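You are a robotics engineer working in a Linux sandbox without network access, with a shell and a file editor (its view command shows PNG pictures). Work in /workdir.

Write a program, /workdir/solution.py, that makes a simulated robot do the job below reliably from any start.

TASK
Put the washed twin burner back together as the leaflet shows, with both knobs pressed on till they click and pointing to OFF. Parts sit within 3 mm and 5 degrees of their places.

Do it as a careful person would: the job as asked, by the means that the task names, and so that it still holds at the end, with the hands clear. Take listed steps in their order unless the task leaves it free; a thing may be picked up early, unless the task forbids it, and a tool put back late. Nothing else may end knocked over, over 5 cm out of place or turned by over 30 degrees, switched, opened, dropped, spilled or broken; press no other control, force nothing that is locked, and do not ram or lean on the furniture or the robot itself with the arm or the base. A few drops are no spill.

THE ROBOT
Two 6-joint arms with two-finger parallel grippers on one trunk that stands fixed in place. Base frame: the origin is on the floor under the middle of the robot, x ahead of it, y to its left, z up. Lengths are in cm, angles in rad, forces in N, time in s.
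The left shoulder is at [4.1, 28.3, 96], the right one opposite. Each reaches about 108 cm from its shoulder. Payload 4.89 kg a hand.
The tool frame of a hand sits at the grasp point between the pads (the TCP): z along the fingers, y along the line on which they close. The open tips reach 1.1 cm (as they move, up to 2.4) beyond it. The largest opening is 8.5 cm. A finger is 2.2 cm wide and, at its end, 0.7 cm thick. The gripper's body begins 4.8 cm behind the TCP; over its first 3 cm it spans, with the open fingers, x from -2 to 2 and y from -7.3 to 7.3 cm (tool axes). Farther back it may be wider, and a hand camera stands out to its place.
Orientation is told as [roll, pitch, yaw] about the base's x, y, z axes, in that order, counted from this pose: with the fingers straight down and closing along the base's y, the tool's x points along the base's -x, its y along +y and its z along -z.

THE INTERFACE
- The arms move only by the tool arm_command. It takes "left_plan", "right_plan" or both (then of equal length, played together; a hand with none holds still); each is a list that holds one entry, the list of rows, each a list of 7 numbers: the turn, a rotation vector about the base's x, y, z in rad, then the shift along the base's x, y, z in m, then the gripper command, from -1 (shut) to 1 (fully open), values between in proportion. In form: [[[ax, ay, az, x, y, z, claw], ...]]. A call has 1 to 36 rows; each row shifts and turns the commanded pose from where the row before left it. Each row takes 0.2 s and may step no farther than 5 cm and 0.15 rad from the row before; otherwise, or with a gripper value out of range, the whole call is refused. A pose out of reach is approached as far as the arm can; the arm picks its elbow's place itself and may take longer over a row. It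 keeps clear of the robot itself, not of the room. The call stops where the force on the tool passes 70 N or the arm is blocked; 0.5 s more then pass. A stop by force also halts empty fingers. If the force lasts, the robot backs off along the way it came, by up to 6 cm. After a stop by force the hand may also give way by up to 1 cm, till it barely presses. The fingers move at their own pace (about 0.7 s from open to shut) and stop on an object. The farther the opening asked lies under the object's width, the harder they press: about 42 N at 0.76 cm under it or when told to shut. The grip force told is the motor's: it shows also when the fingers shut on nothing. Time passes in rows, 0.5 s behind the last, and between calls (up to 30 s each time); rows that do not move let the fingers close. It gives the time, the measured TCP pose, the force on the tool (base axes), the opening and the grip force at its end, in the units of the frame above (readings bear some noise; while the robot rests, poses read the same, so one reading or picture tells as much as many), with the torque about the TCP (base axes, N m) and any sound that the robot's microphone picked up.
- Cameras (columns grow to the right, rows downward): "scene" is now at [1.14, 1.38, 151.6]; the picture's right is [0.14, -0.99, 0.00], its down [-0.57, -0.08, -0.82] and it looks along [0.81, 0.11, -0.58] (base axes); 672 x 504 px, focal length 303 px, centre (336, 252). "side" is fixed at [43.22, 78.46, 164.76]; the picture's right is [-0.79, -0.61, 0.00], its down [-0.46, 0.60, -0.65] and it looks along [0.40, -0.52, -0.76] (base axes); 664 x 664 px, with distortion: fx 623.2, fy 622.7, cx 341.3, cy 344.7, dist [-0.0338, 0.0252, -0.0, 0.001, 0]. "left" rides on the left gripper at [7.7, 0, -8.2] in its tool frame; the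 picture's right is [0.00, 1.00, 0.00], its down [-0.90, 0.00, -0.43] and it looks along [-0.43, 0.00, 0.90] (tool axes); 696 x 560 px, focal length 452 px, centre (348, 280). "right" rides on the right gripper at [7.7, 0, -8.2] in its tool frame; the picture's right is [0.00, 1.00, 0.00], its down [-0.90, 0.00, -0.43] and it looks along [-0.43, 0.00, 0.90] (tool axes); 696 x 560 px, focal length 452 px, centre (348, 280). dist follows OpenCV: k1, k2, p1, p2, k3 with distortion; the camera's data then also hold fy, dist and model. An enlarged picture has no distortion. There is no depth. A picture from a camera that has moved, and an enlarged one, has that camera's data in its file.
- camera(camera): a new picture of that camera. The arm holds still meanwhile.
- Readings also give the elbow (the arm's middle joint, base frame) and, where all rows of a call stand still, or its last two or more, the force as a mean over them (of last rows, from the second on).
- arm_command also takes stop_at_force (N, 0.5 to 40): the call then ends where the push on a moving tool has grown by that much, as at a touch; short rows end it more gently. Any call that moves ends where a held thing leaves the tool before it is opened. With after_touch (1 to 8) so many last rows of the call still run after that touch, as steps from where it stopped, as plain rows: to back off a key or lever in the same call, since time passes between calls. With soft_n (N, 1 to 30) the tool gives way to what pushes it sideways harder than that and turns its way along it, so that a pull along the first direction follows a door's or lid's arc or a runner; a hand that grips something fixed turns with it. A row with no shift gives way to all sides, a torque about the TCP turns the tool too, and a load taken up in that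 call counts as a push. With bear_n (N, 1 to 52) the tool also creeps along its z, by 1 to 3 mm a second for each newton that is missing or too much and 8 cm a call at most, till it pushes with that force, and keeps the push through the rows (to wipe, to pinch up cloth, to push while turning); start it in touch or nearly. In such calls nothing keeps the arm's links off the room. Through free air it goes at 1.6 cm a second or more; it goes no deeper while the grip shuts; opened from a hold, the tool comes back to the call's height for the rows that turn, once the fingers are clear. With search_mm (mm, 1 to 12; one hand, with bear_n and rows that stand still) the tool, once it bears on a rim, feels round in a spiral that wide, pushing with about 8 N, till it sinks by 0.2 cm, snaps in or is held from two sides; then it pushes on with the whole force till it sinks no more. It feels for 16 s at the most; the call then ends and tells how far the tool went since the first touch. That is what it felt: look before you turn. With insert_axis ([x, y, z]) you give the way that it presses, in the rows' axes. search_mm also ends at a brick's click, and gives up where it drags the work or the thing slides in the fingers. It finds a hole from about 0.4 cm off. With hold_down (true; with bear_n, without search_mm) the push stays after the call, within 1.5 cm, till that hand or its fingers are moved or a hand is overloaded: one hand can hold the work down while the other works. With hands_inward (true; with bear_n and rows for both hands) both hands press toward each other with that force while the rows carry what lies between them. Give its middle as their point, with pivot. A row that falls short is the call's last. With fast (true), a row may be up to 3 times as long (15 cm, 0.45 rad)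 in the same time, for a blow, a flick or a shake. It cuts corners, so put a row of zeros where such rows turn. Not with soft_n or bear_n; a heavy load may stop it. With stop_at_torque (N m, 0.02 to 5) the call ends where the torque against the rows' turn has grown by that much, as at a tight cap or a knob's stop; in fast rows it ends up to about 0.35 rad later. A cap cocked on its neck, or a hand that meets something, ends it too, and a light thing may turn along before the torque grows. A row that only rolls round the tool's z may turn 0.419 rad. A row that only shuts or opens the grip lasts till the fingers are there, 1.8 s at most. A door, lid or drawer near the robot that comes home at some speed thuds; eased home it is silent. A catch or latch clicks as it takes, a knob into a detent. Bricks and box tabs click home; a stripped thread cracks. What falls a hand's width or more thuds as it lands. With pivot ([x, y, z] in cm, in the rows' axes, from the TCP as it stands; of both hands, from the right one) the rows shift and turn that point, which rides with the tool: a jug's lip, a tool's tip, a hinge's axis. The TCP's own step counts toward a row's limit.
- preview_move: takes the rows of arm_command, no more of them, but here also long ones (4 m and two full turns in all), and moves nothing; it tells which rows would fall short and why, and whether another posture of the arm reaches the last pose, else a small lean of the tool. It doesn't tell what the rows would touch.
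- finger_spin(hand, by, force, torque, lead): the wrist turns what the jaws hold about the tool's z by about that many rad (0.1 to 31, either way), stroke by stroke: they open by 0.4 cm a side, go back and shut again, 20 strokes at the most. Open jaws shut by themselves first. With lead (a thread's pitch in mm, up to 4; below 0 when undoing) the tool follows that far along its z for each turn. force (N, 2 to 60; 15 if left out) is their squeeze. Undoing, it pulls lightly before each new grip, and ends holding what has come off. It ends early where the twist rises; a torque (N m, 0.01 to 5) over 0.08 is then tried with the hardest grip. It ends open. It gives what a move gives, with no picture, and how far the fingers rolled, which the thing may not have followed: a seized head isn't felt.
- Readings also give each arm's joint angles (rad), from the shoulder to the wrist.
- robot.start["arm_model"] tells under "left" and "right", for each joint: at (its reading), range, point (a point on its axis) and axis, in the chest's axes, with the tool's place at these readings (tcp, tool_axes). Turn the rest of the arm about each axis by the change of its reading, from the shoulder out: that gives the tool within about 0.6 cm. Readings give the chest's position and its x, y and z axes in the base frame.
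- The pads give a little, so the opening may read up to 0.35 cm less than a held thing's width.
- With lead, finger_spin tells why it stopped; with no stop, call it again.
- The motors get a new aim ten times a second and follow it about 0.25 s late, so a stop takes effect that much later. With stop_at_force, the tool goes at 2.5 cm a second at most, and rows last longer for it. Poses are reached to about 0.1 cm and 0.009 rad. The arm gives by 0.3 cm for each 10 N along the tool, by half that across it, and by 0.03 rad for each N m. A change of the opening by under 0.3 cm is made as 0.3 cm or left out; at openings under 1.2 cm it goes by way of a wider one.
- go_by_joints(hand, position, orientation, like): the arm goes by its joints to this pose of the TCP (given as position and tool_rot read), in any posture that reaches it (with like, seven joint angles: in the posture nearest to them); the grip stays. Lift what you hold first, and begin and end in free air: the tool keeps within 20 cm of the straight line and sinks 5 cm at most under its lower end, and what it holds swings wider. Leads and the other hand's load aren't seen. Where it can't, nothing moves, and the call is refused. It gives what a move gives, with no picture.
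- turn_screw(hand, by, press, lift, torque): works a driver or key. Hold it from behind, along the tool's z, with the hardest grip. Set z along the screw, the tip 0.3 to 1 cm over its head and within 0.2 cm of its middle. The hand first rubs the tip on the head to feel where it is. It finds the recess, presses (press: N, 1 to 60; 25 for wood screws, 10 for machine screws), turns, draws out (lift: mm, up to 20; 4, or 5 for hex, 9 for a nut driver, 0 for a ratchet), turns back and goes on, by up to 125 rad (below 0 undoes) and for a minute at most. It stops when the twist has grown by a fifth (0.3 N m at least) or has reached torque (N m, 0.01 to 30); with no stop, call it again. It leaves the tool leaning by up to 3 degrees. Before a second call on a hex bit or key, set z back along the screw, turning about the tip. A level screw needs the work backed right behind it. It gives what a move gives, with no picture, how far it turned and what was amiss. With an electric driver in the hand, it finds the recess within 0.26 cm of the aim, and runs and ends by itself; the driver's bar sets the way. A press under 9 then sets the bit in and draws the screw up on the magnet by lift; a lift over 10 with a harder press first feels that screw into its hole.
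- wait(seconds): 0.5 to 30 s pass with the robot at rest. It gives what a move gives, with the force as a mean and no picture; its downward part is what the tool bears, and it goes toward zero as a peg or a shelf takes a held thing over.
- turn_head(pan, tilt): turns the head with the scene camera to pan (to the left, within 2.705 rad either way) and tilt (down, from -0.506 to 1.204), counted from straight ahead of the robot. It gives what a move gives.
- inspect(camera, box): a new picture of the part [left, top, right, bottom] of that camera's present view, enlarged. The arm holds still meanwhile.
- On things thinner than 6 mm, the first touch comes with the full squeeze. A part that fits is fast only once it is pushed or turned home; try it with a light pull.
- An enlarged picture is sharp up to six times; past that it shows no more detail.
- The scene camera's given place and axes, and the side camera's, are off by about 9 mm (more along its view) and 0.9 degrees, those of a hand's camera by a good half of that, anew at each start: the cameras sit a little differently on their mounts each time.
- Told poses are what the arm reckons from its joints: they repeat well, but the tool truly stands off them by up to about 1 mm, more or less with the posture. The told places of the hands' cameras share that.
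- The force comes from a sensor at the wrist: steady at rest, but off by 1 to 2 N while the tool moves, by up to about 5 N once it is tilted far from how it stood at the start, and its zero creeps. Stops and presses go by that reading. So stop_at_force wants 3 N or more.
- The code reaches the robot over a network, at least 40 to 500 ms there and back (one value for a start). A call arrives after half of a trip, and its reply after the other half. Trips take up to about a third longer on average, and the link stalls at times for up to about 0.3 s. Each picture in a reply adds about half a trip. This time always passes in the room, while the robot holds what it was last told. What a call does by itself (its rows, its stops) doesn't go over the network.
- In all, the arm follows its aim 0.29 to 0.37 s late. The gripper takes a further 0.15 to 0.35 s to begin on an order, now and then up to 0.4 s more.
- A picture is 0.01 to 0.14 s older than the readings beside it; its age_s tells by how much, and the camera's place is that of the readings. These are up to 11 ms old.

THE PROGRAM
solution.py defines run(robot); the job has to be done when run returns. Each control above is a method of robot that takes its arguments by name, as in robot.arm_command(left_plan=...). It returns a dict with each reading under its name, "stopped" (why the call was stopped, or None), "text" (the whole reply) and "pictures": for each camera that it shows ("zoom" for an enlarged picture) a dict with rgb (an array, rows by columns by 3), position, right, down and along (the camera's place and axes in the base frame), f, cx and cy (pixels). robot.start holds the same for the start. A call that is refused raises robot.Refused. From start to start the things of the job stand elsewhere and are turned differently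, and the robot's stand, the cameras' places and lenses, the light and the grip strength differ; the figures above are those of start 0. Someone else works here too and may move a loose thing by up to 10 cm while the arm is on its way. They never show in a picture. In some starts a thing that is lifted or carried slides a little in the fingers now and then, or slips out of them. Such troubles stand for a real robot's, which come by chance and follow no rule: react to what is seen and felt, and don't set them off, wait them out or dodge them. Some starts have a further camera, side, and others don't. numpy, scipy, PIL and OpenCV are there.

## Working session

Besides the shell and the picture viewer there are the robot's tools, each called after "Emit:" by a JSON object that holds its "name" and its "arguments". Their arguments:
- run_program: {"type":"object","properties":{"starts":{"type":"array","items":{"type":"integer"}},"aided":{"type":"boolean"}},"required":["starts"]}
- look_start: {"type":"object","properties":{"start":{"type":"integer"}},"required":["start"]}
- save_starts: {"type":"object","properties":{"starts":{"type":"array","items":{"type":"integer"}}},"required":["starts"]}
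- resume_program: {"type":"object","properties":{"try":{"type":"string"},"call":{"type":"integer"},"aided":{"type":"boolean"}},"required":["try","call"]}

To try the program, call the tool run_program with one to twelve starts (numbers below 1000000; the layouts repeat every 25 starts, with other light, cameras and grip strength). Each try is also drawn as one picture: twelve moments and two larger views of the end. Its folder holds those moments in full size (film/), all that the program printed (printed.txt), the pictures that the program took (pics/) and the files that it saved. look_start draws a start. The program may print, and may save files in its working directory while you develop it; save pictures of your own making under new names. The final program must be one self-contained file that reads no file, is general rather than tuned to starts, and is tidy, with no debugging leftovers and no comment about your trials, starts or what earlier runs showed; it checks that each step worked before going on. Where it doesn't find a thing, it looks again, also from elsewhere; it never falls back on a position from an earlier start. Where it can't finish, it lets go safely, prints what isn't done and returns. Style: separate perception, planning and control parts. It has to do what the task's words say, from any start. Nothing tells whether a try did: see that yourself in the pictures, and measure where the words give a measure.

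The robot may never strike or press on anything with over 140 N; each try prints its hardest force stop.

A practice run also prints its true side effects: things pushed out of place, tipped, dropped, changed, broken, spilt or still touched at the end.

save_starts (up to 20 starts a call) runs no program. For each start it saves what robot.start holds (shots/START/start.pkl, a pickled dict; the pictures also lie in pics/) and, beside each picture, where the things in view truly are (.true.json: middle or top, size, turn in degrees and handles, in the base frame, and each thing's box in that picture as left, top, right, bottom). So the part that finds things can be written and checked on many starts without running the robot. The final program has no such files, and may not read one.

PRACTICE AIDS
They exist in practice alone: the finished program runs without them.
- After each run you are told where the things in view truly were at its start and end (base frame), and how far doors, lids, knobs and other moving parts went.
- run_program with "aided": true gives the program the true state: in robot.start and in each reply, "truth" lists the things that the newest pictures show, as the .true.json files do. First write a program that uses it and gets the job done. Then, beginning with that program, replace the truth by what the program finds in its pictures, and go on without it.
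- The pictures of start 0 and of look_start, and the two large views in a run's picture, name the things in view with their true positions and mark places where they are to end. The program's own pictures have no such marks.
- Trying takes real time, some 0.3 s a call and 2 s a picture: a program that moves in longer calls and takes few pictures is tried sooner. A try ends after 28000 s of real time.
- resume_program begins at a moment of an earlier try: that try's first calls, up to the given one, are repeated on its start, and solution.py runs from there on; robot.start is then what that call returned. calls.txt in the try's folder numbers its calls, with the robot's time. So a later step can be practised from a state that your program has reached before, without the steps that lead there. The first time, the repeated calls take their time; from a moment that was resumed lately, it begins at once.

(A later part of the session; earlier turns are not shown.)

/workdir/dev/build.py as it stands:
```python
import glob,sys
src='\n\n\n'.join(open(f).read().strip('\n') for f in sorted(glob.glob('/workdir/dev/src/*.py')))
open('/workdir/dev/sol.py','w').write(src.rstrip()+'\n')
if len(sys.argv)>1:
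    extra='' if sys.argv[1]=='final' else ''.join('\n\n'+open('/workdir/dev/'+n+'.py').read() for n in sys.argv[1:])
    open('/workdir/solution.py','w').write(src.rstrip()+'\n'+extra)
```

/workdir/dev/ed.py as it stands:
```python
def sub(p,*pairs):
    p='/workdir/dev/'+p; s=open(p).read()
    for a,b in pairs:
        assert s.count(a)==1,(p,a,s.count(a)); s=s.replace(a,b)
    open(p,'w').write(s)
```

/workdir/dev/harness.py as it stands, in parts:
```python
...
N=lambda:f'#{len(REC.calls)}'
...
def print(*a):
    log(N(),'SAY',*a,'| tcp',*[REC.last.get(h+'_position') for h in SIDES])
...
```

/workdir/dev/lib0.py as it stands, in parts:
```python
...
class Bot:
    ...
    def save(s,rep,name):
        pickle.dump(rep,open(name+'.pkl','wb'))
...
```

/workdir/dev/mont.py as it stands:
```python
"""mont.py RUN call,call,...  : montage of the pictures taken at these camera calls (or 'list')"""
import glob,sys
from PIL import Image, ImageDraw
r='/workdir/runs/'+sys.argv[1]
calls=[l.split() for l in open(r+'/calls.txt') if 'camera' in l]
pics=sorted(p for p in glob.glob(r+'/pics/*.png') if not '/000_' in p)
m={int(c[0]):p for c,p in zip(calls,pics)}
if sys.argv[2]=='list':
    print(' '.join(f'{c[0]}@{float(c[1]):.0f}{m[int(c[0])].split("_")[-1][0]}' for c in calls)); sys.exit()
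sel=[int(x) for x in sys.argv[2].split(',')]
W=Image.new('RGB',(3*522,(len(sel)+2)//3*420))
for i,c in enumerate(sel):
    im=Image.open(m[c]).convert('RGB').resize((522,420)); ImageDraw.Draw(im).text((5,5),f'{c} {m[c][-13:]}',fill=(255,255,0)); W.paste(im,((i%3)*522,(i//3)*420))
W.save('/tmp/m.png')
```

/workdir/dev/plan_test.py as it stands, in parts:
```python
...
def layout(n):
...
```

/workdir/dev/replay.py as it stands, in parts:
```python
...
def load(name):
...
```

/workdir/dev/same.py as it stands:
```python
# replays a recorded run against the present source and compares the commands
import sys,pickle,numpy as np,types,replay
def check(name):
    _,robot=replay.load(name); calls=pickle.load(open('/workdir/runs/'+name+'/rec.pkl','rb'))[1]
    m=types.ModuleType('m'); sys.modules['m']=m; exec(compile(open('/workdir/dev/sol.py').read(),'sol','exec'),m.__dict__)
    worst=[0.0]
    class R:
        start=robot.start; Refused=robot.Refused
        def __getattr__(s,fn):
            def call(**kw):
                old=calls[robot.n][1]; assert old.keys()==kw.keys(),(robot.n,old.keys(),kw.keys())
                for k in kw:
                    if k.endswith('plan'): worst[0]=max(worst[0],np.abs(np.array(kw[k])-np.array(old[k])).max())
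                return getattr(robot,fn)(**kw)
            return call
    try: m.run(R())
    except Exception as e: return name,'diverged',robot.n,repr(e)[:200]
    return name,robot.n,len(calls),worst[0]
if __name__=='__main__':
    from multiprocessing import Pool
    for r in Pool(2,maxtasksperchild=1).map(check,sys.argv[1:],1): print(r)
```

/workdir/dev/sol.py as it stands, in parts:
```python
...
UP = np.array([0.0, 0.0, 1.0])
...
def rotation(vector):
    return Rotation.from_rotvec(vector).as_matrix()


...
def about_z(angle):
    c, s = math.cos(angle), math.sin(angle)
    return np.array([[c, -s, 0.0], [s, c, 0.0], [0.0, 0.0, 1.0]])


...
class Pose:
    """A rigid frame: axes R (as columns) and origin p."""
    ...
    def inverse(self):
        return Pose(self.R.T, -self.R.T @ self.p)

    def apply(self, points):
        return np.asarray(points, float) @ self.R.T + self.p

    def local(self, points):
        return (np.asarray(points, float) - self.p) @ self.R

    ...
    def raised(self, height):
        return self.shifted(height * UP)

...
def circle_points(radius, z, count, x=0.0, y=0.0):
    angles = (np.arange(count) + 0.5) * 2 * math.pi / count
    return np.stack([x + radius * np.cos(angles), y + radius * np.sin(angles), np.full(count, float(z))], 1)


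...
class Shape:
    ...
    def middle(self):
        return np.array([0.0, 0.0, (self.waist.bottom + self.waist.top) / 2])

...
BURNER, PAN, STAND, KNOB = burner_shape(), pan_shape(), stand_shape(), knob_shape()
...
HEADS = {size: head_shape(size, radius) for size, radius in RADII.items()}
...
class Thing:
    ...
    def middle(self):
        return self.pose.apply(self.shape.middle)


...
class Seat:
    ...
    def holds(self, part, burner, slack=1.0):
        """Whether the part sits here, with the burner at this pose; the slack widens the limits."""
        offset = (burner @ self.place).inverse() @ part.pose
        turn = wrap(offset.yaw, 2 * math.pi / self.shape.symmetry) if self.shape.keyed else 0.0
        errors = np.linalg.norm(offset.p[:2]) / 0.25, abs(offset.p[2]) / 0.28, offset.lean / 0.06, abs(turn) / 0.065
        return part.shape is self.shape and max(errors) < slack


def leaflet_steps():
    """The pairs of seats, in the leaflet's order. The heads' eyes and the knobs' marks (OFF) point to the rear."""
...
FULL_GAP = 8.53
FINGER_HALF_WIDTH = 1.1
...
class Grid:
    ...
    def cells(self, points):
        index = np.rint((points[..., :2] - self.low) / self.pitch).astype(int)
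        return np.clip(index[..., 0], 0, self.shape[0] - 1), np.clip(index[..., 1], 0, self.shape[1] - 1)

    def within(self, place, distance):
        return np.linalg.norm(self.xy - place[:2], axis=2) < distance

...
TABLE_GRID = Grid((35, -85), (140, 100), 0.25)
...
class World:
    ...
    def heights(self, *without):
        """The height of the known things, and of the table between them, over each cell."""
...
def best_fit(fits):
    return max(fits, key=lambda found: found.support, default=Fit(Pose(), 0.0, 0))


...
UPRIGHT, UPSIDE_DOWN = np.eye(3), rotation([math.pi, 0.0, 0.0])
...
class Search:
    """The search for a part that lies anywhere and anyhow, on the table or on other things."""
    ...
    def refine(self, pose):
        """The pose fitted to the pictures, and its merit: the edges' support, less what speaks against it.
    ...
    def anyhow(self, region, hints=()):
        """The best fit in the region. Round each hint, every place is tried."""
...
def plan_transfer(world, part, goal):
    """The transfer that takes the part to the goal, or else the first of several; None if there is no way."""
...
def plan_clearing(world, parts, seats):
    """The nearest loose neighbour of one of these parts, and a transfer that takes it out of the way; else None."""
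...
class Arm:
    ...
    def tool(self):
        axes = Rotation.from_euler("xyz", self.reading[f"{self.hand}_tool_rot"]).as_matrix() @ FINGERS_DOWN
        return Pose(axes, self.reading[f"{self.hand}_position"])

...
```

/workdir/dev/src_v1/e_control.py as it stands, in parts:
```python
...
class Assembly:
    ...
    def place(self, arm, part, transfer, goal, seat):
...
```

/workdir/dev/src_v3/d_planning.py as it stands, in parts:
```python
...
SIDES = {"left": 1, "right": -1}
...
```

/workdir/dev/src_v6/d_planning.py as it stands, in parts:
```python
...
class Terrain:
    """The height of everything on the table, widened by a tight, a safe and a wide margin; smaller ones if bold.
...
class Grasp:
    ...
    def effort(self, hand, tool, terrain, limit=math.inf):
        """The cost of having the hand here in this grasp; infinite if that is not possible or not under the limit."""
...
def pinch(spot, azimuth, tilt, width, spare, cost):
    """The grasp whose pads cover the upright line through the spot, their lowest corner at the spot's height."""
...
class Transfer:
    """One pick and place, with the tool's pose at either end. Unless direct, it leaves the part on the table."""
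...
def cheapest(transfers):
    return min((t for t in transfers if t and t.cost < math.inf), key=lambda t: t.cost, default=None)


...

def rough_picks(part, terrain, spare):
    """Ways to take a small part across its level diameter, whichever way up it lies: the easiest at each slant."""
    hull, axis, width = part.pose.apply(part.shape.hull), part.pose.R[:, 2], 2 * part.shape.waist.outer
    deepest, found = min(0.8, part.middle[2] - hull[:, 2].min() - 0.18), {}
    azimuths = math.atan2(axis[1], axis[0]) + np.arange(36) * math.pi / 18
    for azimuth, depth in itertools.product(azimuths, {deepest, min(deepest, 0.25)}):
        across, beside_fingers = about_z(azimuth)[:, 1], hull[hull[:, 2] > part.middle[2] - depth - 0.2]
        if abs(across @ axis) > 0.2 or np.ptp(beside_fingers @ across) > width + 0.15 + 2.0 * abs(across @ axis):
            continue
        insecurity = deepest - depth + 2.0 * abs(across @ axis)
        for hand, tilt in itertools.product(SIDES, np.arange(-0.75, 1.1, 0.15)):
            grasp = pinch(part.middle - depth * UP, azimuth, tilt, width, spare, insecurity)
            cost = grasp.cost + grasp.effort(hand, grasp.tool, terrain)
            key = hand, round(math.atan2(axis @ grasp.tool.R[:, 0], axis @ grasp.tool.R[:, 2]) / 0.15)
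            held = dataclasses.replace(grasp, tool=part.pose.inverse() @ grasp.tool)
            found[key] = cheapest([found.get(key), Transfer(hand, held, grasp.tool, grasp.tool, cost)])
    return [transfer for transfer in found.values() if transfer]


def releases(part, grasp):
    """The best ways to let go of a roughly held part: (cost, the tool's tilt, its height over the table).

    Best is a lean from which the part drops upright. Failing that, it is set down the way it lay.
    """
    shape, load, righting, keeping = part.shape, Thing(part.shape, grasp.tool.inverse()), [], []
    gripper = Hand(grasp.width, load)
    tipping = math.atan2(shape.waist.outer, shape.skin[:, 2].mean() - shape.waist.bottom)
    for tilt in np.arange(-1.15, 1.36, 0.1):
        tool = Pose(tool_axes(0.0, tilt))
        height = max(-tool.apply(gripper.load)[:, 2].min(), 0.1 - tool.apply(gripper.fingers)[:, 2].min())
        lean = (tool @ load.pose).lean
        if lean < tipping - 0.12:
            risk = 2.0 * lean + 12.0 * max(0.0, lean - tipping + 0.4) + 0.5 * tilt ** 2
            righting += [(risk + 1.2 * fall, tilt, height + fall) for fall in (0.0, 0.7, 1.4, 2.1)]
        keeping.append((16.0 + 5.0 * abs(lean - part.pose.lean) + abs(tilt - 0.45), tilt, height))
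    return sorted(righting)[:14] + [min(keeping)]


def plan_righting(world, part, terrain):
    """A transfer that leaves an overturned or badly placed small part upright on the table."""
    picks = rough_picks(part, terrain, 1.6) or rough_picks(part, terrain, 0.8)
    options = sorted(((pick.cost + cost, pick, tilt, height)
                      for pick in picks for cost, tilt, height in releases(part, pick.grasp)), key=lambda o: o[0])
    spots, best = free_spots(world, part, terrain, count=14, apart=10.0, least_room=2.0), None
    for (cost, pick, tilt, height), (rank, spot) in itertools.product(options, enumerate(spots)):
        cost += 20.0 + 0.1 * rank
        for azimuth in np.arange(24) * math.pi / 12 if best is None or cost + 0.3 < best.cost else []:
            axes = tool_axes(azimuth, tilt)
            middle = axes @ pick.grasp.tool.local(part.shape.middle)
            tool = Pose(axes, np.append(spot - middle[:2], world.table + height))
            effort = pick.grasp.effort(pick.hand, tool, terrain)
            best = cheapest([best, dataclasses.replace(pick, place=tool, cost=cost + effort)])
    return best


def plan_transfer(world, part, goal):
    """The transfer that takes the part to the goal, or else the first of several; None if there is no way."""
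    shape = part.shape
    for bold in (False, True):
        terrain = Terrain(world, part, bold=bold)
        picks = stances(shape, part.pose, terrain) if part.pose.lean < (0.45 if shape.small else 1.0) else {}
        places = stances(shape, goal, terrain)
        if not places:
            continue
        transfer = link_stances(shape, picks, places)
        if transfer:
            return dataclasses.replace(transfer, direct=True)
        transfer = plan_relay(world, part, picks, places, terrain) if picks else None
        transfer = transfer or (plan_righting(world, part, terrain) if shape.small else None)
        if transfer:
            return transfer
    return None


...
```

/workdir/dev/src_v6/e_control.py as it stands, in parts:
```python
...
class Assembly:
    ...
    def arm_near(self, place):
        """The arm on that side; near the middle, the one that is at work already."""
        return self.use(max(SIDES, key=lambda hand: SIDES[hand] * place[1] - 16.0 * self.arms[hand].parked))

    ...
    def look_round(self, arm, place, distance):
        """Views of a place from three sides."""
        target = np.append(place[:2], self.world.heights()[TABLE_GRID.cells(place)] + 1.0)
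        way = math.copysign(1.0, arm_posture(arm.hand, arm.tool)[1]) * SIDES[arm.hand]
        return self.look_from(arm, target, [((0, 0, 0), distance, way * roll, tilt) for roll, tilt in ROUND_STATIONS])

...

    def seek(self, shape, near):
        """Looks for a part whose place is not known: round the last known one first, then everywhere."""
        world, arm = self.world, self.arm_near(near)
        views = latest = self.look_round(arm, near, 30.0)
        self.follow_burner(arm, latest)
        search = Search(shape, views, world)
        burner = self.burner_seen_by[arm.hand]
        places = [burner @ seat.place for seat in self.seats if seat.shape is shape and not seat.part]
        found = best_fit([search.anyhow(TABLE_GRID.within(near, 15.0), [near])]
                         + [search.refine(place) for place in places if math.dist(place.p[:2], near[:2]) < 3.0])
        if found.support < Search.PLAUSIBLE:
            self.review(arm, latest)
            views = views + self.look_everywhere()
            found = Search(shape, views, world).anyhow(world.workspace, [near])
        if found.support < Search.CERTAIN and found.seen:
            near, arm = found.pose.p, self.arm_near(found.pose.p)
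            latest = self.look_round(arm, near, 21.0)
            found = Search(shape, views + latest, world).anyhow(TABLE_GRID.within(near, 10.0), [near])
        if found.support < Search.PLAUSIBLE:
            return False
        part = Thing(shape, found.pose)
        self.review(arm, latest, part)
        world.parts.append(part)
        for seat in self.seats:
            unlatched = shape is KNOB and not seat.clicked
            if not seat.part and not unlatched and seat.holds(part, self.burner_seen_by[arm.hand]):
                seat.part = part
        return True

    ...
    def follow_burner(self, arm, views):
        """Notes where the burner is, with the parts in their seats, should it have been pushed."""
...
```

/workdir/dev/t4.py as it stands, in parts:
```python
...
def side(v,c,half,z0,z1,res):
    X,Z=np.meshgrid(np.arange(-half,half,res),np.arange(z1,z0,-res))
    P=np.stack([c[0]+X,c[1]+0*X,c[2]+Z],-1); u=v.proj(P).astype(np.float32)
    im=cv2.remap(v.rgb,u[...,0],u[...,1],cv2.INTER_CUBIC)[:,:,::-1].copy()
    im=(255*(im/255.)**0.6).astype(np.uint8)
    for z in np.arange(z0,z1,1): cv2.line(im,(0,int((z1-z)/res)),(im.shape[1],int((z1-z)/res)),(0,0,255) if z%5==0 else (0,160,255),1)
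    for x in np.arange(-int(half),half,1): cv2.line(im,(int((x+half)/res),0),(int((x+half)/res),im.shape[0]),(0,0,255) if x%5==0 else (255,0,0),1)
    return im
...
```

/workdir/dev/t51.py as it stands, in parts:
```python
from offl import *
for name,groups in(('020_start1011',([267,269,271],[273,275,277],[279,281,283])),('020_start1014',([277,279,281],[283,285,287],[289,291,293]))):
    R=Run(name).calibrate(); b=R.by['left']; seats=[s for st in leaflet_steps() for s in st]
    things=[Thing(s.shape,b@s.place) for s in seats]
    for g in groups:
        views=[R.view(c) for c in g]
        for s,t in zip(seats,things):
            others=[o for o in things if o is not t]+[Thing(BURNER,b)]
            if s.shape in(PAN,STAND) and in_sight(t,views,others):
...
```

```bash
cd /workdir/dev; ls src; python3 - <<'EOF'
from ed import sub
import glob
sub(glob.glob('src/b_*')[0],('''        """Points inside the widest solid, which show the part's colour from any side."""
        return circle_points(max((self.waist.inner + self.waist.outer) / 2, self.waist.outer - 0.9), self.middle[2], 24)
''','''        """Points near the top of the widest solid, which show the part's colour from any side."""
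        radius = max((self.waist.inner + self.waist.outer) / 2, self.waist.outer - 0.9)
        return circle_points(radius, self.middle[2] + 0.3, 24)
'''))
EOF
python3 build.py; python3 t51.py | grep "drip pan"
cat > t52.py <<'EOF'
# landings of a slipped part near the burner's wall: does the planner find a way?
from plan_test import *
from multiprocessing import Pool
np.set_printoptions(precision=1,suppress=True)
def scene(n,k):
    rng=np.random.default_rng(1000*n+k+SEED); w=layout(n); steps=leaflet_steps(); seats=[s for st in steps for s in st]
    if len(w.parts)<12: return None
    upto=int(rng.choice([0,1,2,3,4,5,6,7,8,9,10,11],p=np.array([1,1,2,2,2,2,2,2,1,1,2,2])/20))
    for s in seats[:upto]:
        g=w.burner.pose@s.place; p=min([p for p in w.parts if p.shape is s.shape and all(q.part is not p for q in seats)],key=lambda p:np.linalg.norm(p.pose.p-g.p)); p.pose=g; s.part=p
    seat=seats[upto]; goal=w.burner.pose@seat.place; shape=seat.shape
    part=min([p for p in w.parts if p.shape is shape and all(q.part is not p for q in seats)],key=lambda p:np.linalg.norm(p.pose.p-goal.p))
    H=w.heights(part); kind=rng.choice(['up','down','edge','side'],p=[.45,.35,.1,.1]) if shape.small else 'up'
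    if kind=='side' and shape is not KNOB: kind='up'
    if kind in('down','edge') and shape is KNOB: kind='side'
    for _ in range(3000):
        R=about_z(rng.uniform(0,6.28))@{'up':UPRIGHT,'down':UPSIDE_DOWN,'edge':rotation([math.pi/2,0,0])@about_z(-0.5 if shape in HEADS.values() else 0),'side':rotation([math.radians(131),0,0])}[kind]
        t=rng.uniform(0,1); xy=part.pose.p[:2]*(1-t)+goal.p[:2]*t+rng.normal(0,4,2)
        pose=Pose(R,(*xy,0)); pts=pose.apply(shape.skin); h=H[TABLE_GRID.cells(pts)]
        q=np.abs(w.burner.pose.local(pts)[:,:2])-(22,12.5); gap=np.linalg.norm(np.maximum(q,0),axis=1).min()
        if h.max()<74.1 and gap<1.5 and w.tabletop[TABLE_GRID.cells(pts)].all() and w.clutter[TABLE_GRID.cells(pts)].max()==0: break
    else: return None
    part.pose=pose.raised(h.max()-pts[:,2].min())
    return w,seats,part,goal,str(kind),gap
def trial(a):
    sc=scene(*a)
    if not sc: return None
    w,seats,part,goal,kind,gap=sc; moves=0; name=part.shape.name.split()[-1]; start=part.pose
    while moves<4:
        tr=plan_transfer(w,part,goal)
        if tr: 
            lean=(tr.place@tr.grasp.tool.inverse()).lean
            if tr.direct or lean<1.2: return (name,kind,'ok')
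            part.pose=tr.place@tr.grasp.tool.inverse(); moves+=1; continue
        c=plan_clearing(w,[part],seats)
        if not c: break
        c[0].pose=c[1].place@c[1].grasp.tool.inverse(); moves+=1
    l=w.burner.pose.inverse()@start
    return (name,kind,'FAIL',*a,part.shape.name,l.apply(part.shape.middle),'gap %.1f'%gap,'x',l.R[:,0],'z',l.R[:,2],moves,round(w.burner.pose.yaw,1))
SEED=0
if __name__=='__main__':
    import collections
    R=[r for r in Pool(2).map(trial,[(n,k) for n in range(25) for k in range(int(sys.argv[1]))],1) if r]
    print(sorted(collections.Counter(r[:3] for r in R).items()))
    for r in sorted(R,key=lambda r:r[:3]):
        if r[2]=='FAIL': print(*r[:2],*r[3:])
EOF
time timeout 560 python3 t52.py 6
```

```text
a_geometry.py
b_shapes.py
c_perception.py
d_planning.py
e_control.py
020_start1011 [267, 269, 271] drip pan -11.2 sup 0.95 883 offset [-0.04 -0.03 -0.01] |0.05| lean 0.003
020_start1011 [273, 275, 277] drip pan 11.2 sup 0.87 785 offset [-0.01  0.15  0.01] |0.15| lean 0.007
020_start1011 [279, 281, 283] drip pan -11.2 sup 0.93 936 offset [-0.03 -0.03 -0.03] |0.04| lean 0.001
020_start1014 [277, 279, 281] drip pan -11.2 sup 0.97 893 offset [ 0.06 -0.13  0.03] |0.14| lean 0.001
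020_start1014 [277, 279, 281] drip pan 11.2 sup 0.93 506 offset [ 0.01 -0.06  0.02] |0.06| lean 0.002
020_start1014 [283, 285, 287] drip pan 11.2 sup 0.97 871 offset [-0.01 -0.06  0.03] |0.06| lean 0.003
020_start1014 [289, 291, 293] drip pan -11.2 sup 0.96 960 offset [ 0.04 -0.14  0.04] |0.14| lean 0.008
020_start1014 [289, 291, 293] drip pan 11.2 sup 0.90 605 offset [-0.01 -0.07  0.01] |0.07| lean 0.002
import 0.3320741653442383
[(('cap', 'down', 'ok'), 12), (('cap', 'edge', 'FAIL'), 1), (('cap', 'edge', 'ok'), 1), (('cap', 'up', 'FAIL'), 3), (('cap', 'up', 'ok'), 16), (('head', 'down', 'FAIL'), 2), (('head', 'down', 'ok'), 8), (('head', 'edge', 'ok'), 5), (('head', 'up', 'FAIL'), 5), (('head', 'up', 'ok'), 12), (('knob', 'side', 'FAIL'), 5), (('knob', 'side', 'ok'), 7), (('knob', 'up', 'ok'), 13), (('pan', 'up', 'ok'), 16), (('ring', 'down', 'ok'), 9), (('ring', 'edge', 'FAIL'), 3), (('ring', 'edge', 'ok'), 3), (('ring', 'up', 'ok'), 16), (('stand', 'up', 'ok'), 13)]
cap edge 19 4 large burner cap [-24.5   9.7  -4.1] gap 0.6 x [-0.5 -0.8  0. ] z [-0.8  0.5  0. ] 0 -1.6
cap up 18 2 large burner cap [ 24.3 -14.5  -6. ] gap 0.1 x [-0.1  1.   0. ] z [0. 0. 1.] 0 1.5
cap up 20 0 large burner cap [-18.2  16.2  -6. ] gap 0.8 x [-0.3  0.9  0. ] z [0. 0. 1.] 0 -1.6
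cap up 22 0 small burner cap [24.1 15.1 -6. ] gap 1.2 x [ 0.8 -0.6  0. ] z [0. 0. 1.] 0 -1.6
head down 14 2 large burner head [-15.1 -15.6  -5.8] gap 0.2 x [ 1.  -0.3  0. ] z [-0. -0. -1.] 1 -1.4
head down 24 0 small burner head [ 20.1 -15.1  -5.8] gap 0.4 x [-0.9 -0.5  0. ] z [-0.  0. -1.] 1 -1.6
head up 9 0 small burner head [  6.  -15.   -5.4] gap 0.3 x [-1.  -0.3  0. ] z [0. 0. 1.] 4 -1.6
head up 10 5 small burner head [-17.8  15.4  -5.4] gap 0.5 x [ 0.9 -0.4  0. ] z [0. 0. 1.] 0 1.5
head up 21 2 large burner head [-17.4 -15.9  -5.4] gap 0.5 x [-1.   0.3  0. ] z [0. 0. 1.] 0 -1.6
head up 21 4 small burner head [ 20.4 -15.5  -5.4] gap 0.8 x [ 1.  -0.2  0. ] z [0. 0. 1.] 1 -1.6
head up 24 4 small burner head [ 18.  -15.1  -5.4] gap 0.3 x [0.9 0.4 0. ] z [0. 0. 1.] 1 -1.6
knob side 0 5 knob [ -0.8 -14.9  -5.2] gap 0.5 x [ 0.6 -0.8  0. ] z [-0.6 -0.4 -0.7] 0 -1.5
knob side 3 4 knob [-12.4 -15.6  -5.2] gap 0.7 x [-0.5  0.9  0. ] z [ 0.7  0.4 -0.7] 0 -1.6
knob side 4 4 knob [ -4.9 -15.9  -5.2] gap 1.2 x [-0.2  1.   0. ] z [ 0.7  0.2 -0.7] 0 -1.6
knob side 13 4 knob [ 17.1 -15.1  -5.2] gap 0.5 x [-0.2 -1.   0. ] z [-0.7  0.1 -0.7] 0 -1.6
knob side 22 2 knob [ 15.2 -15.1  -5.2] gap 0.4 x [-0.3  1.   0. ] z [ 0.7  0.2 -0.7] 0 -1.6
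ring edge 7 0 small flame ring [  2.6 -15.   -4.8] gap 0.2 x [0.5 0.9 0. ] z [ 0.9 -0.5  0. ] 1 -1.6
ring edge 12 4 small flame ring [-5.8 15.7 -4.8] gap 0.9 x [-0.4  0.9  0. ] z [0.9 0.4 0. ] 0 1.6
ring edge 16 4 large flame ring [  1.7 -15.6  -4.1] gap 0.2 x [0.4 0.9 0. ] z [ 0.9 -0.4  0. ] 0 -1.4
real	0m57.190s
user	1m49.896s
sys	0m0.567s
```

```bash
cd /workdir/dev; python3 - <<'EOF'
from ed import sub
s=open('src/d_planning.py').read()
a=s.index('def rough_picks'); b=s.index('def releases')
s=s[:a]+'''def diameters(part):
    """Holds across the level diameter of a small part, whichever way up it lies: (spot, azimuth, width, insecurity)."""
    hull, axis, width = part.pose.apply(part.shape.hull), part.pose.R[:, 2], 2 * part.shape.waist.outer
    deepest = min(0.8, part.middle[2] - hull[:, 2].min() - 0.18)
    azimuths = math.atan2(axis[1], axis[0]) + np.arange(36) * math.pi / 18
    for azimuth, depth in itertools.product(azimuths, {deepest, min(deepest, 0.25)}):
        across, beside_fingers = about_z(azimuth)[:, 1], hull[hull[:, 2] > part.middle[2] - depth - 0.2]
        askew = abs(across @ axis)
        if askew <= 0.2 and np.ptp(beside_fingers @ across) <= width + 0.15 + 2.0 * askew:
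            yield part.middle - depth * UP, azimuth, width, deepest - depth + 2.0 * askew


def spans(part):
    """Holds from any side, on the two outermost points; the less these face each other, the less secure."""
    skin = part.pose.apply(part.shape.skin)
    for azimuth in np.arange(72) * math.pi / 36:
        points = skin @ about_z(azimuth)
        ends = [points[side * points[:, 1] > (side * points[:, 1]).max() - 0.1].mean(0) for side in (-1, 1)]
        spot, (aside, _, above) = about_z(azimuth) @ np.mean(ends, 0), ends[1] - ends[0]
        spot[2] = max(spot[2] - abs(above) / 2 - 0.6, skin[:, 2].min() + 0.18)
        width = np.ptp(points[:, 1])
        if abs(aside) < 2 * FINGER_HALF_WIDTH - 0.4:
            yield spot, azimuth, width, 8.0 * math.hypot(aside, above) / width


def rough_picks(part, holds, terrain, spare):
    """Ways to take a small part by one of these holds: the easiest at each slant."""
    axis, found = part.pose.R[:, 2], {}
    for (spot, azimuth, width, insecurity), hand, tilt in itertools.product(holds, SIDES, np.arange(-0.75, 1.1, 0.15)):
        grasp = pinch(spot, azimuth, tilt, round(width, 1), min(spare, FULL_GAP - round(width, 1)), insecurity)
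        cost = grasp.cost + grasp.effort(hand, grasp.tool, terrain)
        key = hand, round(math.atan2(axis @ grasp.tool.R[:, 0], axis @ grasp.tool.R[:, 2]) / 0.15)
        held = dataclasses.replace(grasp, tool=part.pose.inverse() @ grasp.tool)
        found[key] = cheapest([found.get(key), Transfer(hand, held, grasp.tool, grasp.tool, cost)])
    return [transfer for transfer in found.values() if transfer]


'''+s[b:]
open('src/d_planning.py','w').write(s)
sub('src/d_planning.py',('''def plan_righting(world, part, terrain):
    """A transfer that leaves an overturned or badly placed small part upright on the table."""
    picks = rough_picks(part, terrain, 1.6) or rough_picks(part, terrain, 0.8)
''','''def plan_righting(world, part, terrain, holds):
    """A transfer that leaves an overturned or badly placed small part on open table, upright if it can."""
    picks = rough_picks(part, holds(part), terrain, 1.6) or rough_picks(part, holds(part), terrain, 0.8)
'''),('''    shape = part.shape
    for bold in (False, True):
        terrain = Terrain(world, part, bold=bold)
        picks''','''    shape, terrains = part.shape, [Terrain(world, part, bold=bold) for bold in (False, True)]
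    for terrain in terrains:
        picks'''),('''(plan_righting(world, part, terrain) if shape.small else None)
        if transfer:
            return transfer
    return None
''','''(plan_righting(world, part, terrain, diameters) if shape.small else None)
        if transfer:
            return transfer
    if not (shape.small and places):
        return None
    return next(filter(None, (plan_righting(world, part, terrain, spans) for terrain in terrains)), None)
'''))
sub('src/e_control.py',('''    def seek(self, shape, near):
        """Looks for a part whose place is not known: round the last known one first, then everywhere."""
        world, arm = self.world, self.arm_near(near)
        views = latest = self.look_round(arm, near, 30.0)
        self.follow_burner(arm, latest)
        search = Search(shape, views, world)
        burner = self.burner_seen_by[arm.hand]
        places = [burner @ seat.place for seat in self.seats if seat.shape is shape and not seat.part]
        found = best_fit([search.anyhow(TABLE_GRID.within(near, 15.0), [near])]
                         + [search.refine(place) for place in places if math.dist(place.p[:2], near[:2]) < 3.0])
''','''    def search_near(self, arm, shape, views, near, distance):
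        """The best fit of a part within this distance of a place, which may be one of its empty seats."""
        search, burner = Search(shape, views, self.world), self.burner_seen_by[arm.hand]
        places = [burner @ seat.place for seat in self.seats if seat.shape is shape and not seat.part]
        return best_fit([search.anyhow(TABLE_GRID.within(near, distance), [near])]
                        + [search.refine(place) for place in places if math.dist(place.p[:2], near[:2]) < 3.0])

    def seek(self, shape, near):
        """Looks for a part whose place is not known: round the last known one first, then everywhere."""
        world, arm = self.world, self.arm_near(near)
        views = latest = self.look_round(arm, near, 30.0)
        self.follow_burner(arm, latest)
        found = self.search_near(arm, shape, views, near, 15.0)
'''),('''            found = Search(shape, views + latest, world).anyhow(TABLE_GRID.within(near, 10.0), [near])
''','''            found = self.search_near(arm, shape, views + latest, near, 10.0)
'''))
EOF
python3 build.py; time timeout 560 python3 t52.py 6; python3 mont.py 020_start1014 90,92,98,100,102,104
```

```text
import 0.30272507667541504
[(('cap', 'down', 'ok'), 12), (('cap', 'edge', 'FAIL'), 1), (('cap', 'edge', 'ok'), 1), (('cap', 'up', 'FAIL'), 3), (('cap', 'up', 'ok'), 16), (('head', 'down', 'ok'), 10), (('head', 'edge', 'ok'), 5), (('head', 'up', 'ok'), 17), (('knob', 'side', 'ok'), 12), (('knob', 'up', 'ok'), 13), (('pan', 'up', 'ok'), 16), (('ring', 'down', 'ok'), 9), (('ring', 'edge', 'ok'), 6), (('ring', 'up', 'ok'), 16), (('stand', 'up', 'ok'), 13)]
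cap edge 19 4 large burner cap [-24.5   9.7  -4.1] gap 0.6 x [-0.5 -0.8  0. ] z [-0.8  0.5  0. ] 0 -1.6
cap up 18 2 large burner cap [ 24.3 -14.5  -6. ] gap 0.1 x [-0.1  1.   0. ] z [0. 0. 1.] 0 1.5
cap up 20 0 large burner cap [-18.2  16.2  -6. ] gap 0.8 x [-0.3  0.9  0. ] z [0. 0. 1.] 0 -1.6
cap up 22 0 small burner cap [24.1 15.1 -6. ] gap 1.2 x [ 0.8 -0.6  0. ] z [0. 0. 1.] 0 -1.6
real	0m53.046s
user	1m43.304s
sys	0m0.857s
```

View /tmp/m.png

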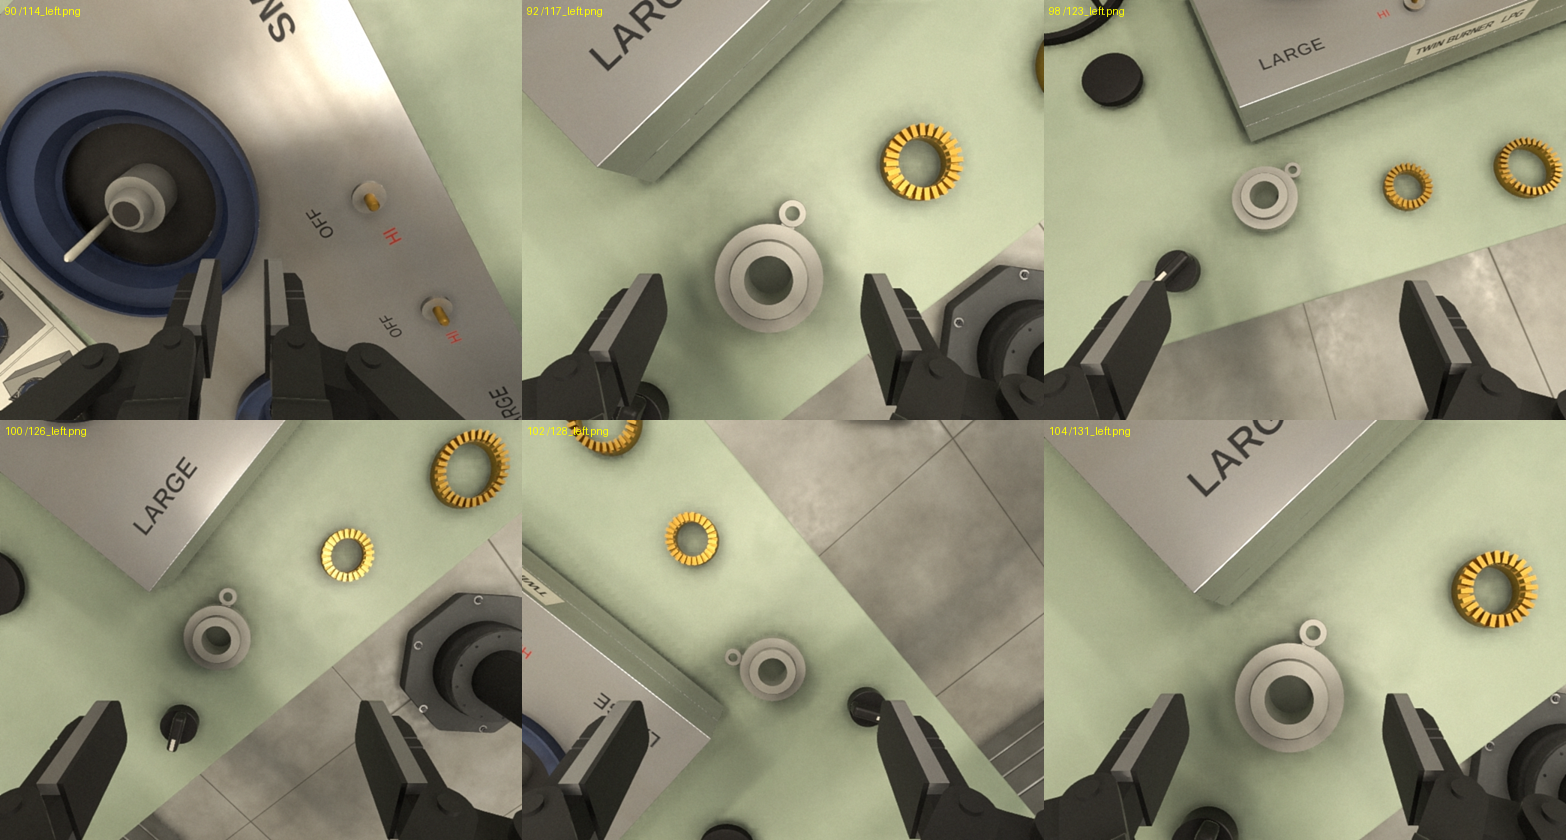

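```bash
cd /workdir/dev; cat > resume_t.py <<'EOF'
# ---- serves the first calls from a recorded run, then goes on live
RESUME=('@RUN@',@N@)
_logged_run=run
def run(robot):
    import glob
    d='/workdir/runs/'+RESUME[0]; start,calls=pickle.load(open(d+'/rec.pkl','rb'))
    files=[f for f in sorted(glob.glob(d+'/pics/*.png'),key=lambda f:int(f.split('/')[-1].split('_')[0])) if not f.split('/')[-1].startswith('000_')]
    class R:
        Refused=robot.Refused
        def __init__(s): s.start=start; s.n=0; s.k=0
        def __getattr__(s,fn):
            def call(**kw):
                if s.n>=RESUME[1]: return getattr(robot,fn)(**kw)
                nm,kw0,r=calls[s.n]; s.n+=1; assert nm==fn,(s.n,nm,fn)
                r=dict(r); r['pictures']={c:dict(p) for c,p in r['pictures'].items()}
                for p in r['pictures'].values(): p['rgb']=cv2.imread(files[s.k])[:,:,::-1].copy(); s.k+=1
                return r
            return call
    _logged_run(R())
EOF
cat > mkresume.sh <<'EOF'
#!/bin/bash
cd /workdir/dev; sed "s/@RUN@/$1/; s/@N@/$2/" resume_t.py > resume.py; python3 build.py truthlib harness resume
EOF
chmod +x mkresume.sh; ./mkresume.sh 021_start1014 141; sed -n 139,143p ../runs/021_start1014/calls.txt; python3 same.py 021_start1014 021_start1011
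```

```text
139 400.6 s camera
140 403.2 s arm_command
141 406.8 s arm_command
142 409.3 s arm_command
143 411.3 s arm_command
Looking again: the large burner head slipped out of the fingers.
Looking again: the small burner head is not where it was.
Looking again: the small burner head slipped out of the fingers.
('021_start1014', 'diverged', 149, "ValueError('operands could not be broadcast together with shapes (1,16,7) (1,17,7) ')")
('021_start1011', 'diverged', 48, "ValueError('operands could not be broadcast together with shapes (1,9,7) (1,8,7) ')")
```

Emit:
{"name": "resume_program", "arguments": {"try": "021_start1014", "call": 141, "aided": true}}

```text
start 1014: the program ran to its end; ended at 1034 s after 226 calls; force stops 0; side effects: none; picture: runs/022_start1014/film.png
truly, at the start (base frame, cm): twin burner middle [90.6, 15.0, 78.7], turned -83.0 degrees; drip pan middle [75.0, 63.4, 75.0], turned 89.0 degrees; large burner head middle [67.6, 32.4, 75.4], turned -147.0 degrees; large flame ring middle [65.6, 10.5, 74.6], turned -92.0 degrees; large burner cap middle [86.0, 47.0, 74.7], turned -96.0 degrees; round pan stand middle [101.0, 52.0, 76.4], turned 174.0 degrees; drip pan middle [74.8, -33.0, 75.0], turned 157.0 degrees; small burner head middle [70.0, -7.9, 75.4], turned 77.0 degrees; small flame ring middle [67.0, 22.2, 74.6], turned -48.0 degrees; small burner cap middle [79.5, -18.2, 74.7], turned 154.0 degrees; round pan stand middle [102.1, -25.0, 76.4], turned 101.0 degrees; burner knob middle [65.3, 44.3, 75.4], turned 32.0 degrees; burner knob middle [66.0, 1.6, 75.4], turned -55.0 degrees
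truly, at the end (base frame, cm): twin burner middle [90.6, 15.0, 78.7], turned -83.0 degrees; drip pan middle [91.8, 26.5, 80.8], turned 61.0 degrees; large burner head middle [92.6, 26.6, 82.0], turned -83.0 degrees; large flame ring middle [91.8, 26.4, 83.4], turned -173.0 degrees; large burner cap middle [91.8, 26.5, 84.2], turned 48.0 degrees; round pan stand middle [91.8, 26.5, 83.4], turned -83.0 degrees; drip pan middle [94.6, 4.3, 80.8], turned -180.0 degrees; small burner head middle [95.9, 4.4, 82.0], turned -83.0 degrees; small flame ring middle [94.7, 4.3, 83.4], turned 123.0 degrees; small burner cap middle [94.6, 4.4, 84.2], turned -172.0 degrees; round pan stand middle [94.7, 4.4, 83.4], turned 97.0 degrees; burner knob middle [81.2, 18.3, 82.7], turned -82.0 degrees; burner knob middle [82.3, 9.4, 82.7], turned -82.0 degrees
#366 SAY The burner is assembled. | tcp [82.0, 8.99, 98.56] [51.99, -49.93, 110.02]
calls 367 real 701 cpu 149
```

```bash
cd /workdir; grep -n "" runs/022_start1014/log.txt | sed -n '74,112p' | cut -c1-190; cat dev/inject*.py 2>/dev/null | head -60; ls dev
```

```text
74:   #141 stopped in row 15 (right hand): the held thing left the tool; the commanded pose is now the measured one []
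75:#141 SAY Looking again: the small burner head slipped out of the fingers. | tcp [52.01, 49.91, 109.93] [75.58, -10.56, 83.44]
76:   #149 search small burner head merit 0.8 648 mid [78.3  -7.66 75.26] lean 180 cpu 45 [([78.4, -6.6, 75.4], 175.0, 180)]
77:   #149 review knob merit 0.94 682 err [-0.11  0.07  0.03] yaw 0.0 tilt 0
78:   #149 review small burner cap merit 0.97 246 err [ 0.07 -0.05  0.07] tilt 0
79:#149 PICK small burner head right tilt 1.05 -1.15 D,q [58.73  2.79] [77.05 -0.51] cost 24.5 RELAY at [78.3 -7.7 76.8]
80:   #151 locate small burner head d [-0.028 -0.012 -0.008] sup 0.89 212 err [-0.23 -2.22  2.94] yaw 42.9 tilt 180
81:   #153 down left -0.01 F [0.8, 0.3, -0.3]  
82:   #154 locate small burner head d [ 0.017 -0.026 -0.01 ] sup 0.91 193 err [-0.21 -2.25  2.93] yaw 36.9 tilt 180
83:   #156 stopped in row 7 (right hand): the held thing left the tool; the commanded pose is now the measured one []
84:#156 SAY Looking again: the small burner head slipped out of the fingers. | tcp [52.0, 49.93, 109.92] [76.83, -6.22, 84.64]
85:   #164 search small burner head merit 0.81 643 mid [76.9  -8.38 75.26] lean 180 cpu 13 [([76.6, -7.3, 75.4], -162.0, 180)]
86:   #164 review knob merit 0.91 666 err [-0.08 -0.    0.15] yaw -0.2 tilt 0
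87:   #164 review small burner cap merit 0.94 244 err [ 0.06 -0.09  0.02] tilt 0
88:#164 PICK small burner head right tilt 1.05 -1.15 D,q [60.25 -1.55] [40.29  0.05] cost 23.9 RELAY at [76.9 -8.4 76.8]
89:   #166 locate small burner head d [-0.2    0.205 -0.007] sup 0.49 213 err [ 0.46 -1.97  2.95] yaw 3.7 tilt 180
90:   #168 down left 0.01 F [-1.5, 0.1, 2.4]  
91:   #169 locate small burner head d [0.131 0.185 0.001] sup 0.45 191 err [ 0.59 -1.78  2.95] yaw -39.1 tilt 180
92:   #172 down left 0.05 F [0.2, -0.1, 0.1]  
93:   #180 search small burner head merit 0.95 535 mid [ 63.94 -17.    75.61] lean 0 cpu 7 [([65.1, -17.1, 75.4], -90.0, 0)]
94:   #180 review knob merit 0.95 468 err [-0.08  0.08  0.04] yaw 0.7 tilt 0
95:   #180 review small burner cap merit 0.98 205 err [ 0.12  0.04 -0.04] tilt 0
96:#180 PICK small burner head left tilt 0.52 0.52 D,q [65.58 -2.29] [77.23 -2.56] cost 0.9  at [ 63.9 -17.   74. ]
97:   #184 locate small burner head d [ 0.007 -0.124  0.005] sup 0.97 171 err [-0.   -0.03 -0.07] yaw -0.7 tilt 0
98:   #186 down left -0.01 F [-1.0, 0.5, -1.1]  
99:   #187 locate small burner head d [ 0.016 -0.006  0.016] sup 0.93 166 err [ 0.01 -0.03 -0.06] yaw -0.7 tilt 0
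100:   #190 load d [ 0.014  0.015 -0.02   0.003 -0.009  0.002] sup 0.94 148 gap 4.32 err [ 0.04 -0.1  -0.02] yaw 0.1 tilt 0
101:   #190 seat d [ 0.068  0.026 -0.003]
102:   #192 load d [-0.016 -0.003 -0.072  0.    -0.003  0.001] sup 0.99 147 gap 4.32 err [ 0.04 -0.12 -0.01] yaw 0.1 tilt 1
103:   #197 settle n 5 err [ 0.077  0.017 -0.04 ] rot [ 0.     0.002 -0.002]
104:   #198 down left 0.15 F [-1.1, 0.3, -0.2] stopped in row 11 (l 
105:   #201 holds True [ 0.08  -0.004  0.107] lean 0.8 yaw -0.1 err [ 0.01 -0.08  0.02] yaw 0.0 tilt 0
106:#201 PICK large flame ring left tilt 0.45 0.45 D,q [68.33 -0.14] [76.14 -1.75] cost 0.6  at [65.6 10.6 74. ]
107:   #203 locate large flame ring d [ 0.04  -0.147  0.012] sup 0.96 226 err [ 0.   -0.07 -0.07] tilt 0
108:   #205 down left -0.04 F [-0.5, 0.2, -0.2]  
109:   #206 locate large flame ring d [-0.013  0.005  0.034] sup 0.95 223 err [-0.01 -0.07 -0.03] tilt 0
110:   #209 load d [-0.009 -0.084 -0.04   0.003 -0.008 -0.003] sup 0.96 208 gap 5.8 err [ 0.01 -0.05  0.02] tilt 0
111:   #209 locate large burner head d [-0.027 -0.001  0.051] sup 0.98 206 err [-0.02 -0.14 -0.02] yaw 0.4 tilt 0
112:   #209 seat d [-0.027  0.001  0.   ]
aid.py
build.py
chk.py
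drops.py
e019.txt
ed.py
exp_slip.py
final_v1.py
geo.py
harness.py
lg.sh
lib0.py
mkresume.sh
mont.py
offl.py
only.py
par0.pkl
picks.py
plan_dbg.py
plan_test.py
rec.py
replay.py
resume.py
resume_t.py
same.py
sol.py
src
src_v1
src_v2
src_v3
src_v4
src_v5
src_v6
t1.py
t10.py
t11.py
t12.py
t13.py
t14.py
t15.py
t16.py
t17.py
t18.py
t19.py
t2.py
t20.py
t21.py
t22.py
t23.py
t24.py
t25.py
t26.py
t27.py
t28.py
t29.py
t3.py
t30.py
t31.py
t32.py
t33.py
t34.py
t35.py
t36.py
t37.py
t38.py
t39.py
t4.py
t40.py
t41.py
t42.py
t43.py
t5.py
t50.py
t51.py
t52.py
t6.py
t7.py
t8.py
t9.py
truthlib.py
```

```bash
cd /workdir/dev; python3 - <<'EOF'
import pickle,numpy as np,glob
st,calls=pickle.load(open('../runs/022_start1014/rec.pkl','rb'))
for i in list(range(152,157))+list(range(168,173)):
    n,kw,r=calls[i]; print(i+1,n,len(kw.get('right_plan',[[]])[0]),r.get('right_position'),r.get('right_finger_gap'),r.get('right_gripper_force'),r.get('right_force'),(r.get('stopped') or '')[:60])
print(np.round(np.array(calls[155][1]['right_plan'][0])[:9],3))
from PIL import Image
p=sorted(f for f in glob.glob('../runs/022_start1014/pics/*.png') if '/000_' not in f); print(p[:12])
W=Image.new('RGB',(1392,1120))
for i,k in enumerate([3,4,8,9]): W.paste(Image.open(p[k]),((i%2)*696,(i//2)*560))
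W.save('/tmp/m.png')
EOF
cat drops.py
```

```text
153 arm_command 18 [76.89, -6.35, 76.57] 8.53 0.1 [0.8, 0.3, -0.3] 
154 camera 0 None None None None 
155 arm_command 4 [76.88, -6.35, 76.58] 6.59 26.0 [1.0, 0.1, -0.1] 
156 arm_command 36 [76.83, -6.22, 84.64] 4.82 1.3 [0.8, -0.4, -0.2] stopped in row 7 (right hand): the held thing left the tool;
157 arm_command 4 [76.83, -6.24, 84.66] 8.35 0.0 [1.1, -0.3, -0.4] 
169 camera 0 None None None None 
170 arm_command 4 [76.6, -10.02, 76.64] 4.39 25.7 [-1.2, 0.0, 2.4] 
171 arm_command 36 [65.62, -17.17, 79.54] 4.39 25.9 [0.5, -0.1, 0.6] 
172 arm_command 5 [65.64, -17.15, 78.63] 4.39 25.6 [0.2, -0.1, 0.1] 
173 arm_command 4 [65.63, -17.16, 78.62] 6.01 0.0 [0.0, 0.1, 0.5] 
[[ 0.     0.     0.     0.     0.     0.    -1.   ]
 [ 0.     0.     0.     0.     0.     0.02  -1.   ]
 [ 0.     0.     0.     0.     0.     0.02  -1.   ]
 [ 0.     0.     0.     0.     0.     0.02  -1.   ]
 [ 0.     0.     0.     0.     0.     0.02  -1.   ]
 [ 0.     0.     0.     0.     0.     0.    -1.   ]
 [ 0.017  0.074 -0.102 -0.004  0.013  0.    -1.   ]
 [ 0.024  0.072 -0.102 -0.004  0.013  0.    -1.   ]
 [ 0.032  0.069 -0.102 -0.004  0.013  0.    -1.   ]]
['../runs/022_start1014/pics/179_right.png', '../runs/022_start1014/pics/181_right.png', '../runs/022_start1014/pics/183_right.png', '../runs/022_start1014/pics/186_right.png', '../runs/022_start1014/pics/189_right.png', '../runs/022_start1014/pics/195_right.png', '../runs/022_start1014/pics/197_right.png', '../runs/022_start1014/pics/200_right.png', '../runs/022_start1014/pics/202_right.png', '../runs/022_start1014/pics/206_right.png', '../runs/022_start1014/pics/213_right.png', '../runs/022_start1014/pics/216_right.png']
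# ---- practice drops: the fingers open at a random moment of a carry, to exercise the recovery
RATE=0.012
_rng=None; _count={}
def inject(kw):
    global _rng
    if _rng is None: _rng=np.random.default_rng(int(np.asarray(REC.start['pictures']['left']['rgb']).sum()))
    for h,arm in JOB.arms.items():
        if h+'_plan' in kw and arm.load and 'stop_at_force' not in kw and 'bear_n' not in kw:
            rows=kw[h+'_plan'][0]; z=arm.aim.p[2]+np.cumsum([r[5] for r in rows])*100
            if _count.get(arm.load.shape,0)>=2 or len(rows)<5: return False
            for k in range(len(rows)):
                if _rng.random()<RATE*(3 if z[k]>JOB.world.table+6 else 0.3):
                    rows=[list(r) for r in rows[:k+2]]+[[0.0]*7]*2
                    rows=[r if i<k else r[:6]+[float(min(1,2*(arm.gap+1.2)/FULL_GAP-1))] for i,r in enumerate(rows)]
                    kw[h+'_plan']=[rows[-36:] if len(rows)<=36 else rows[:36]]; _count[arm.load.shape]=_count.get(arm.load.shape,0)+1
                    return True
    return False
```

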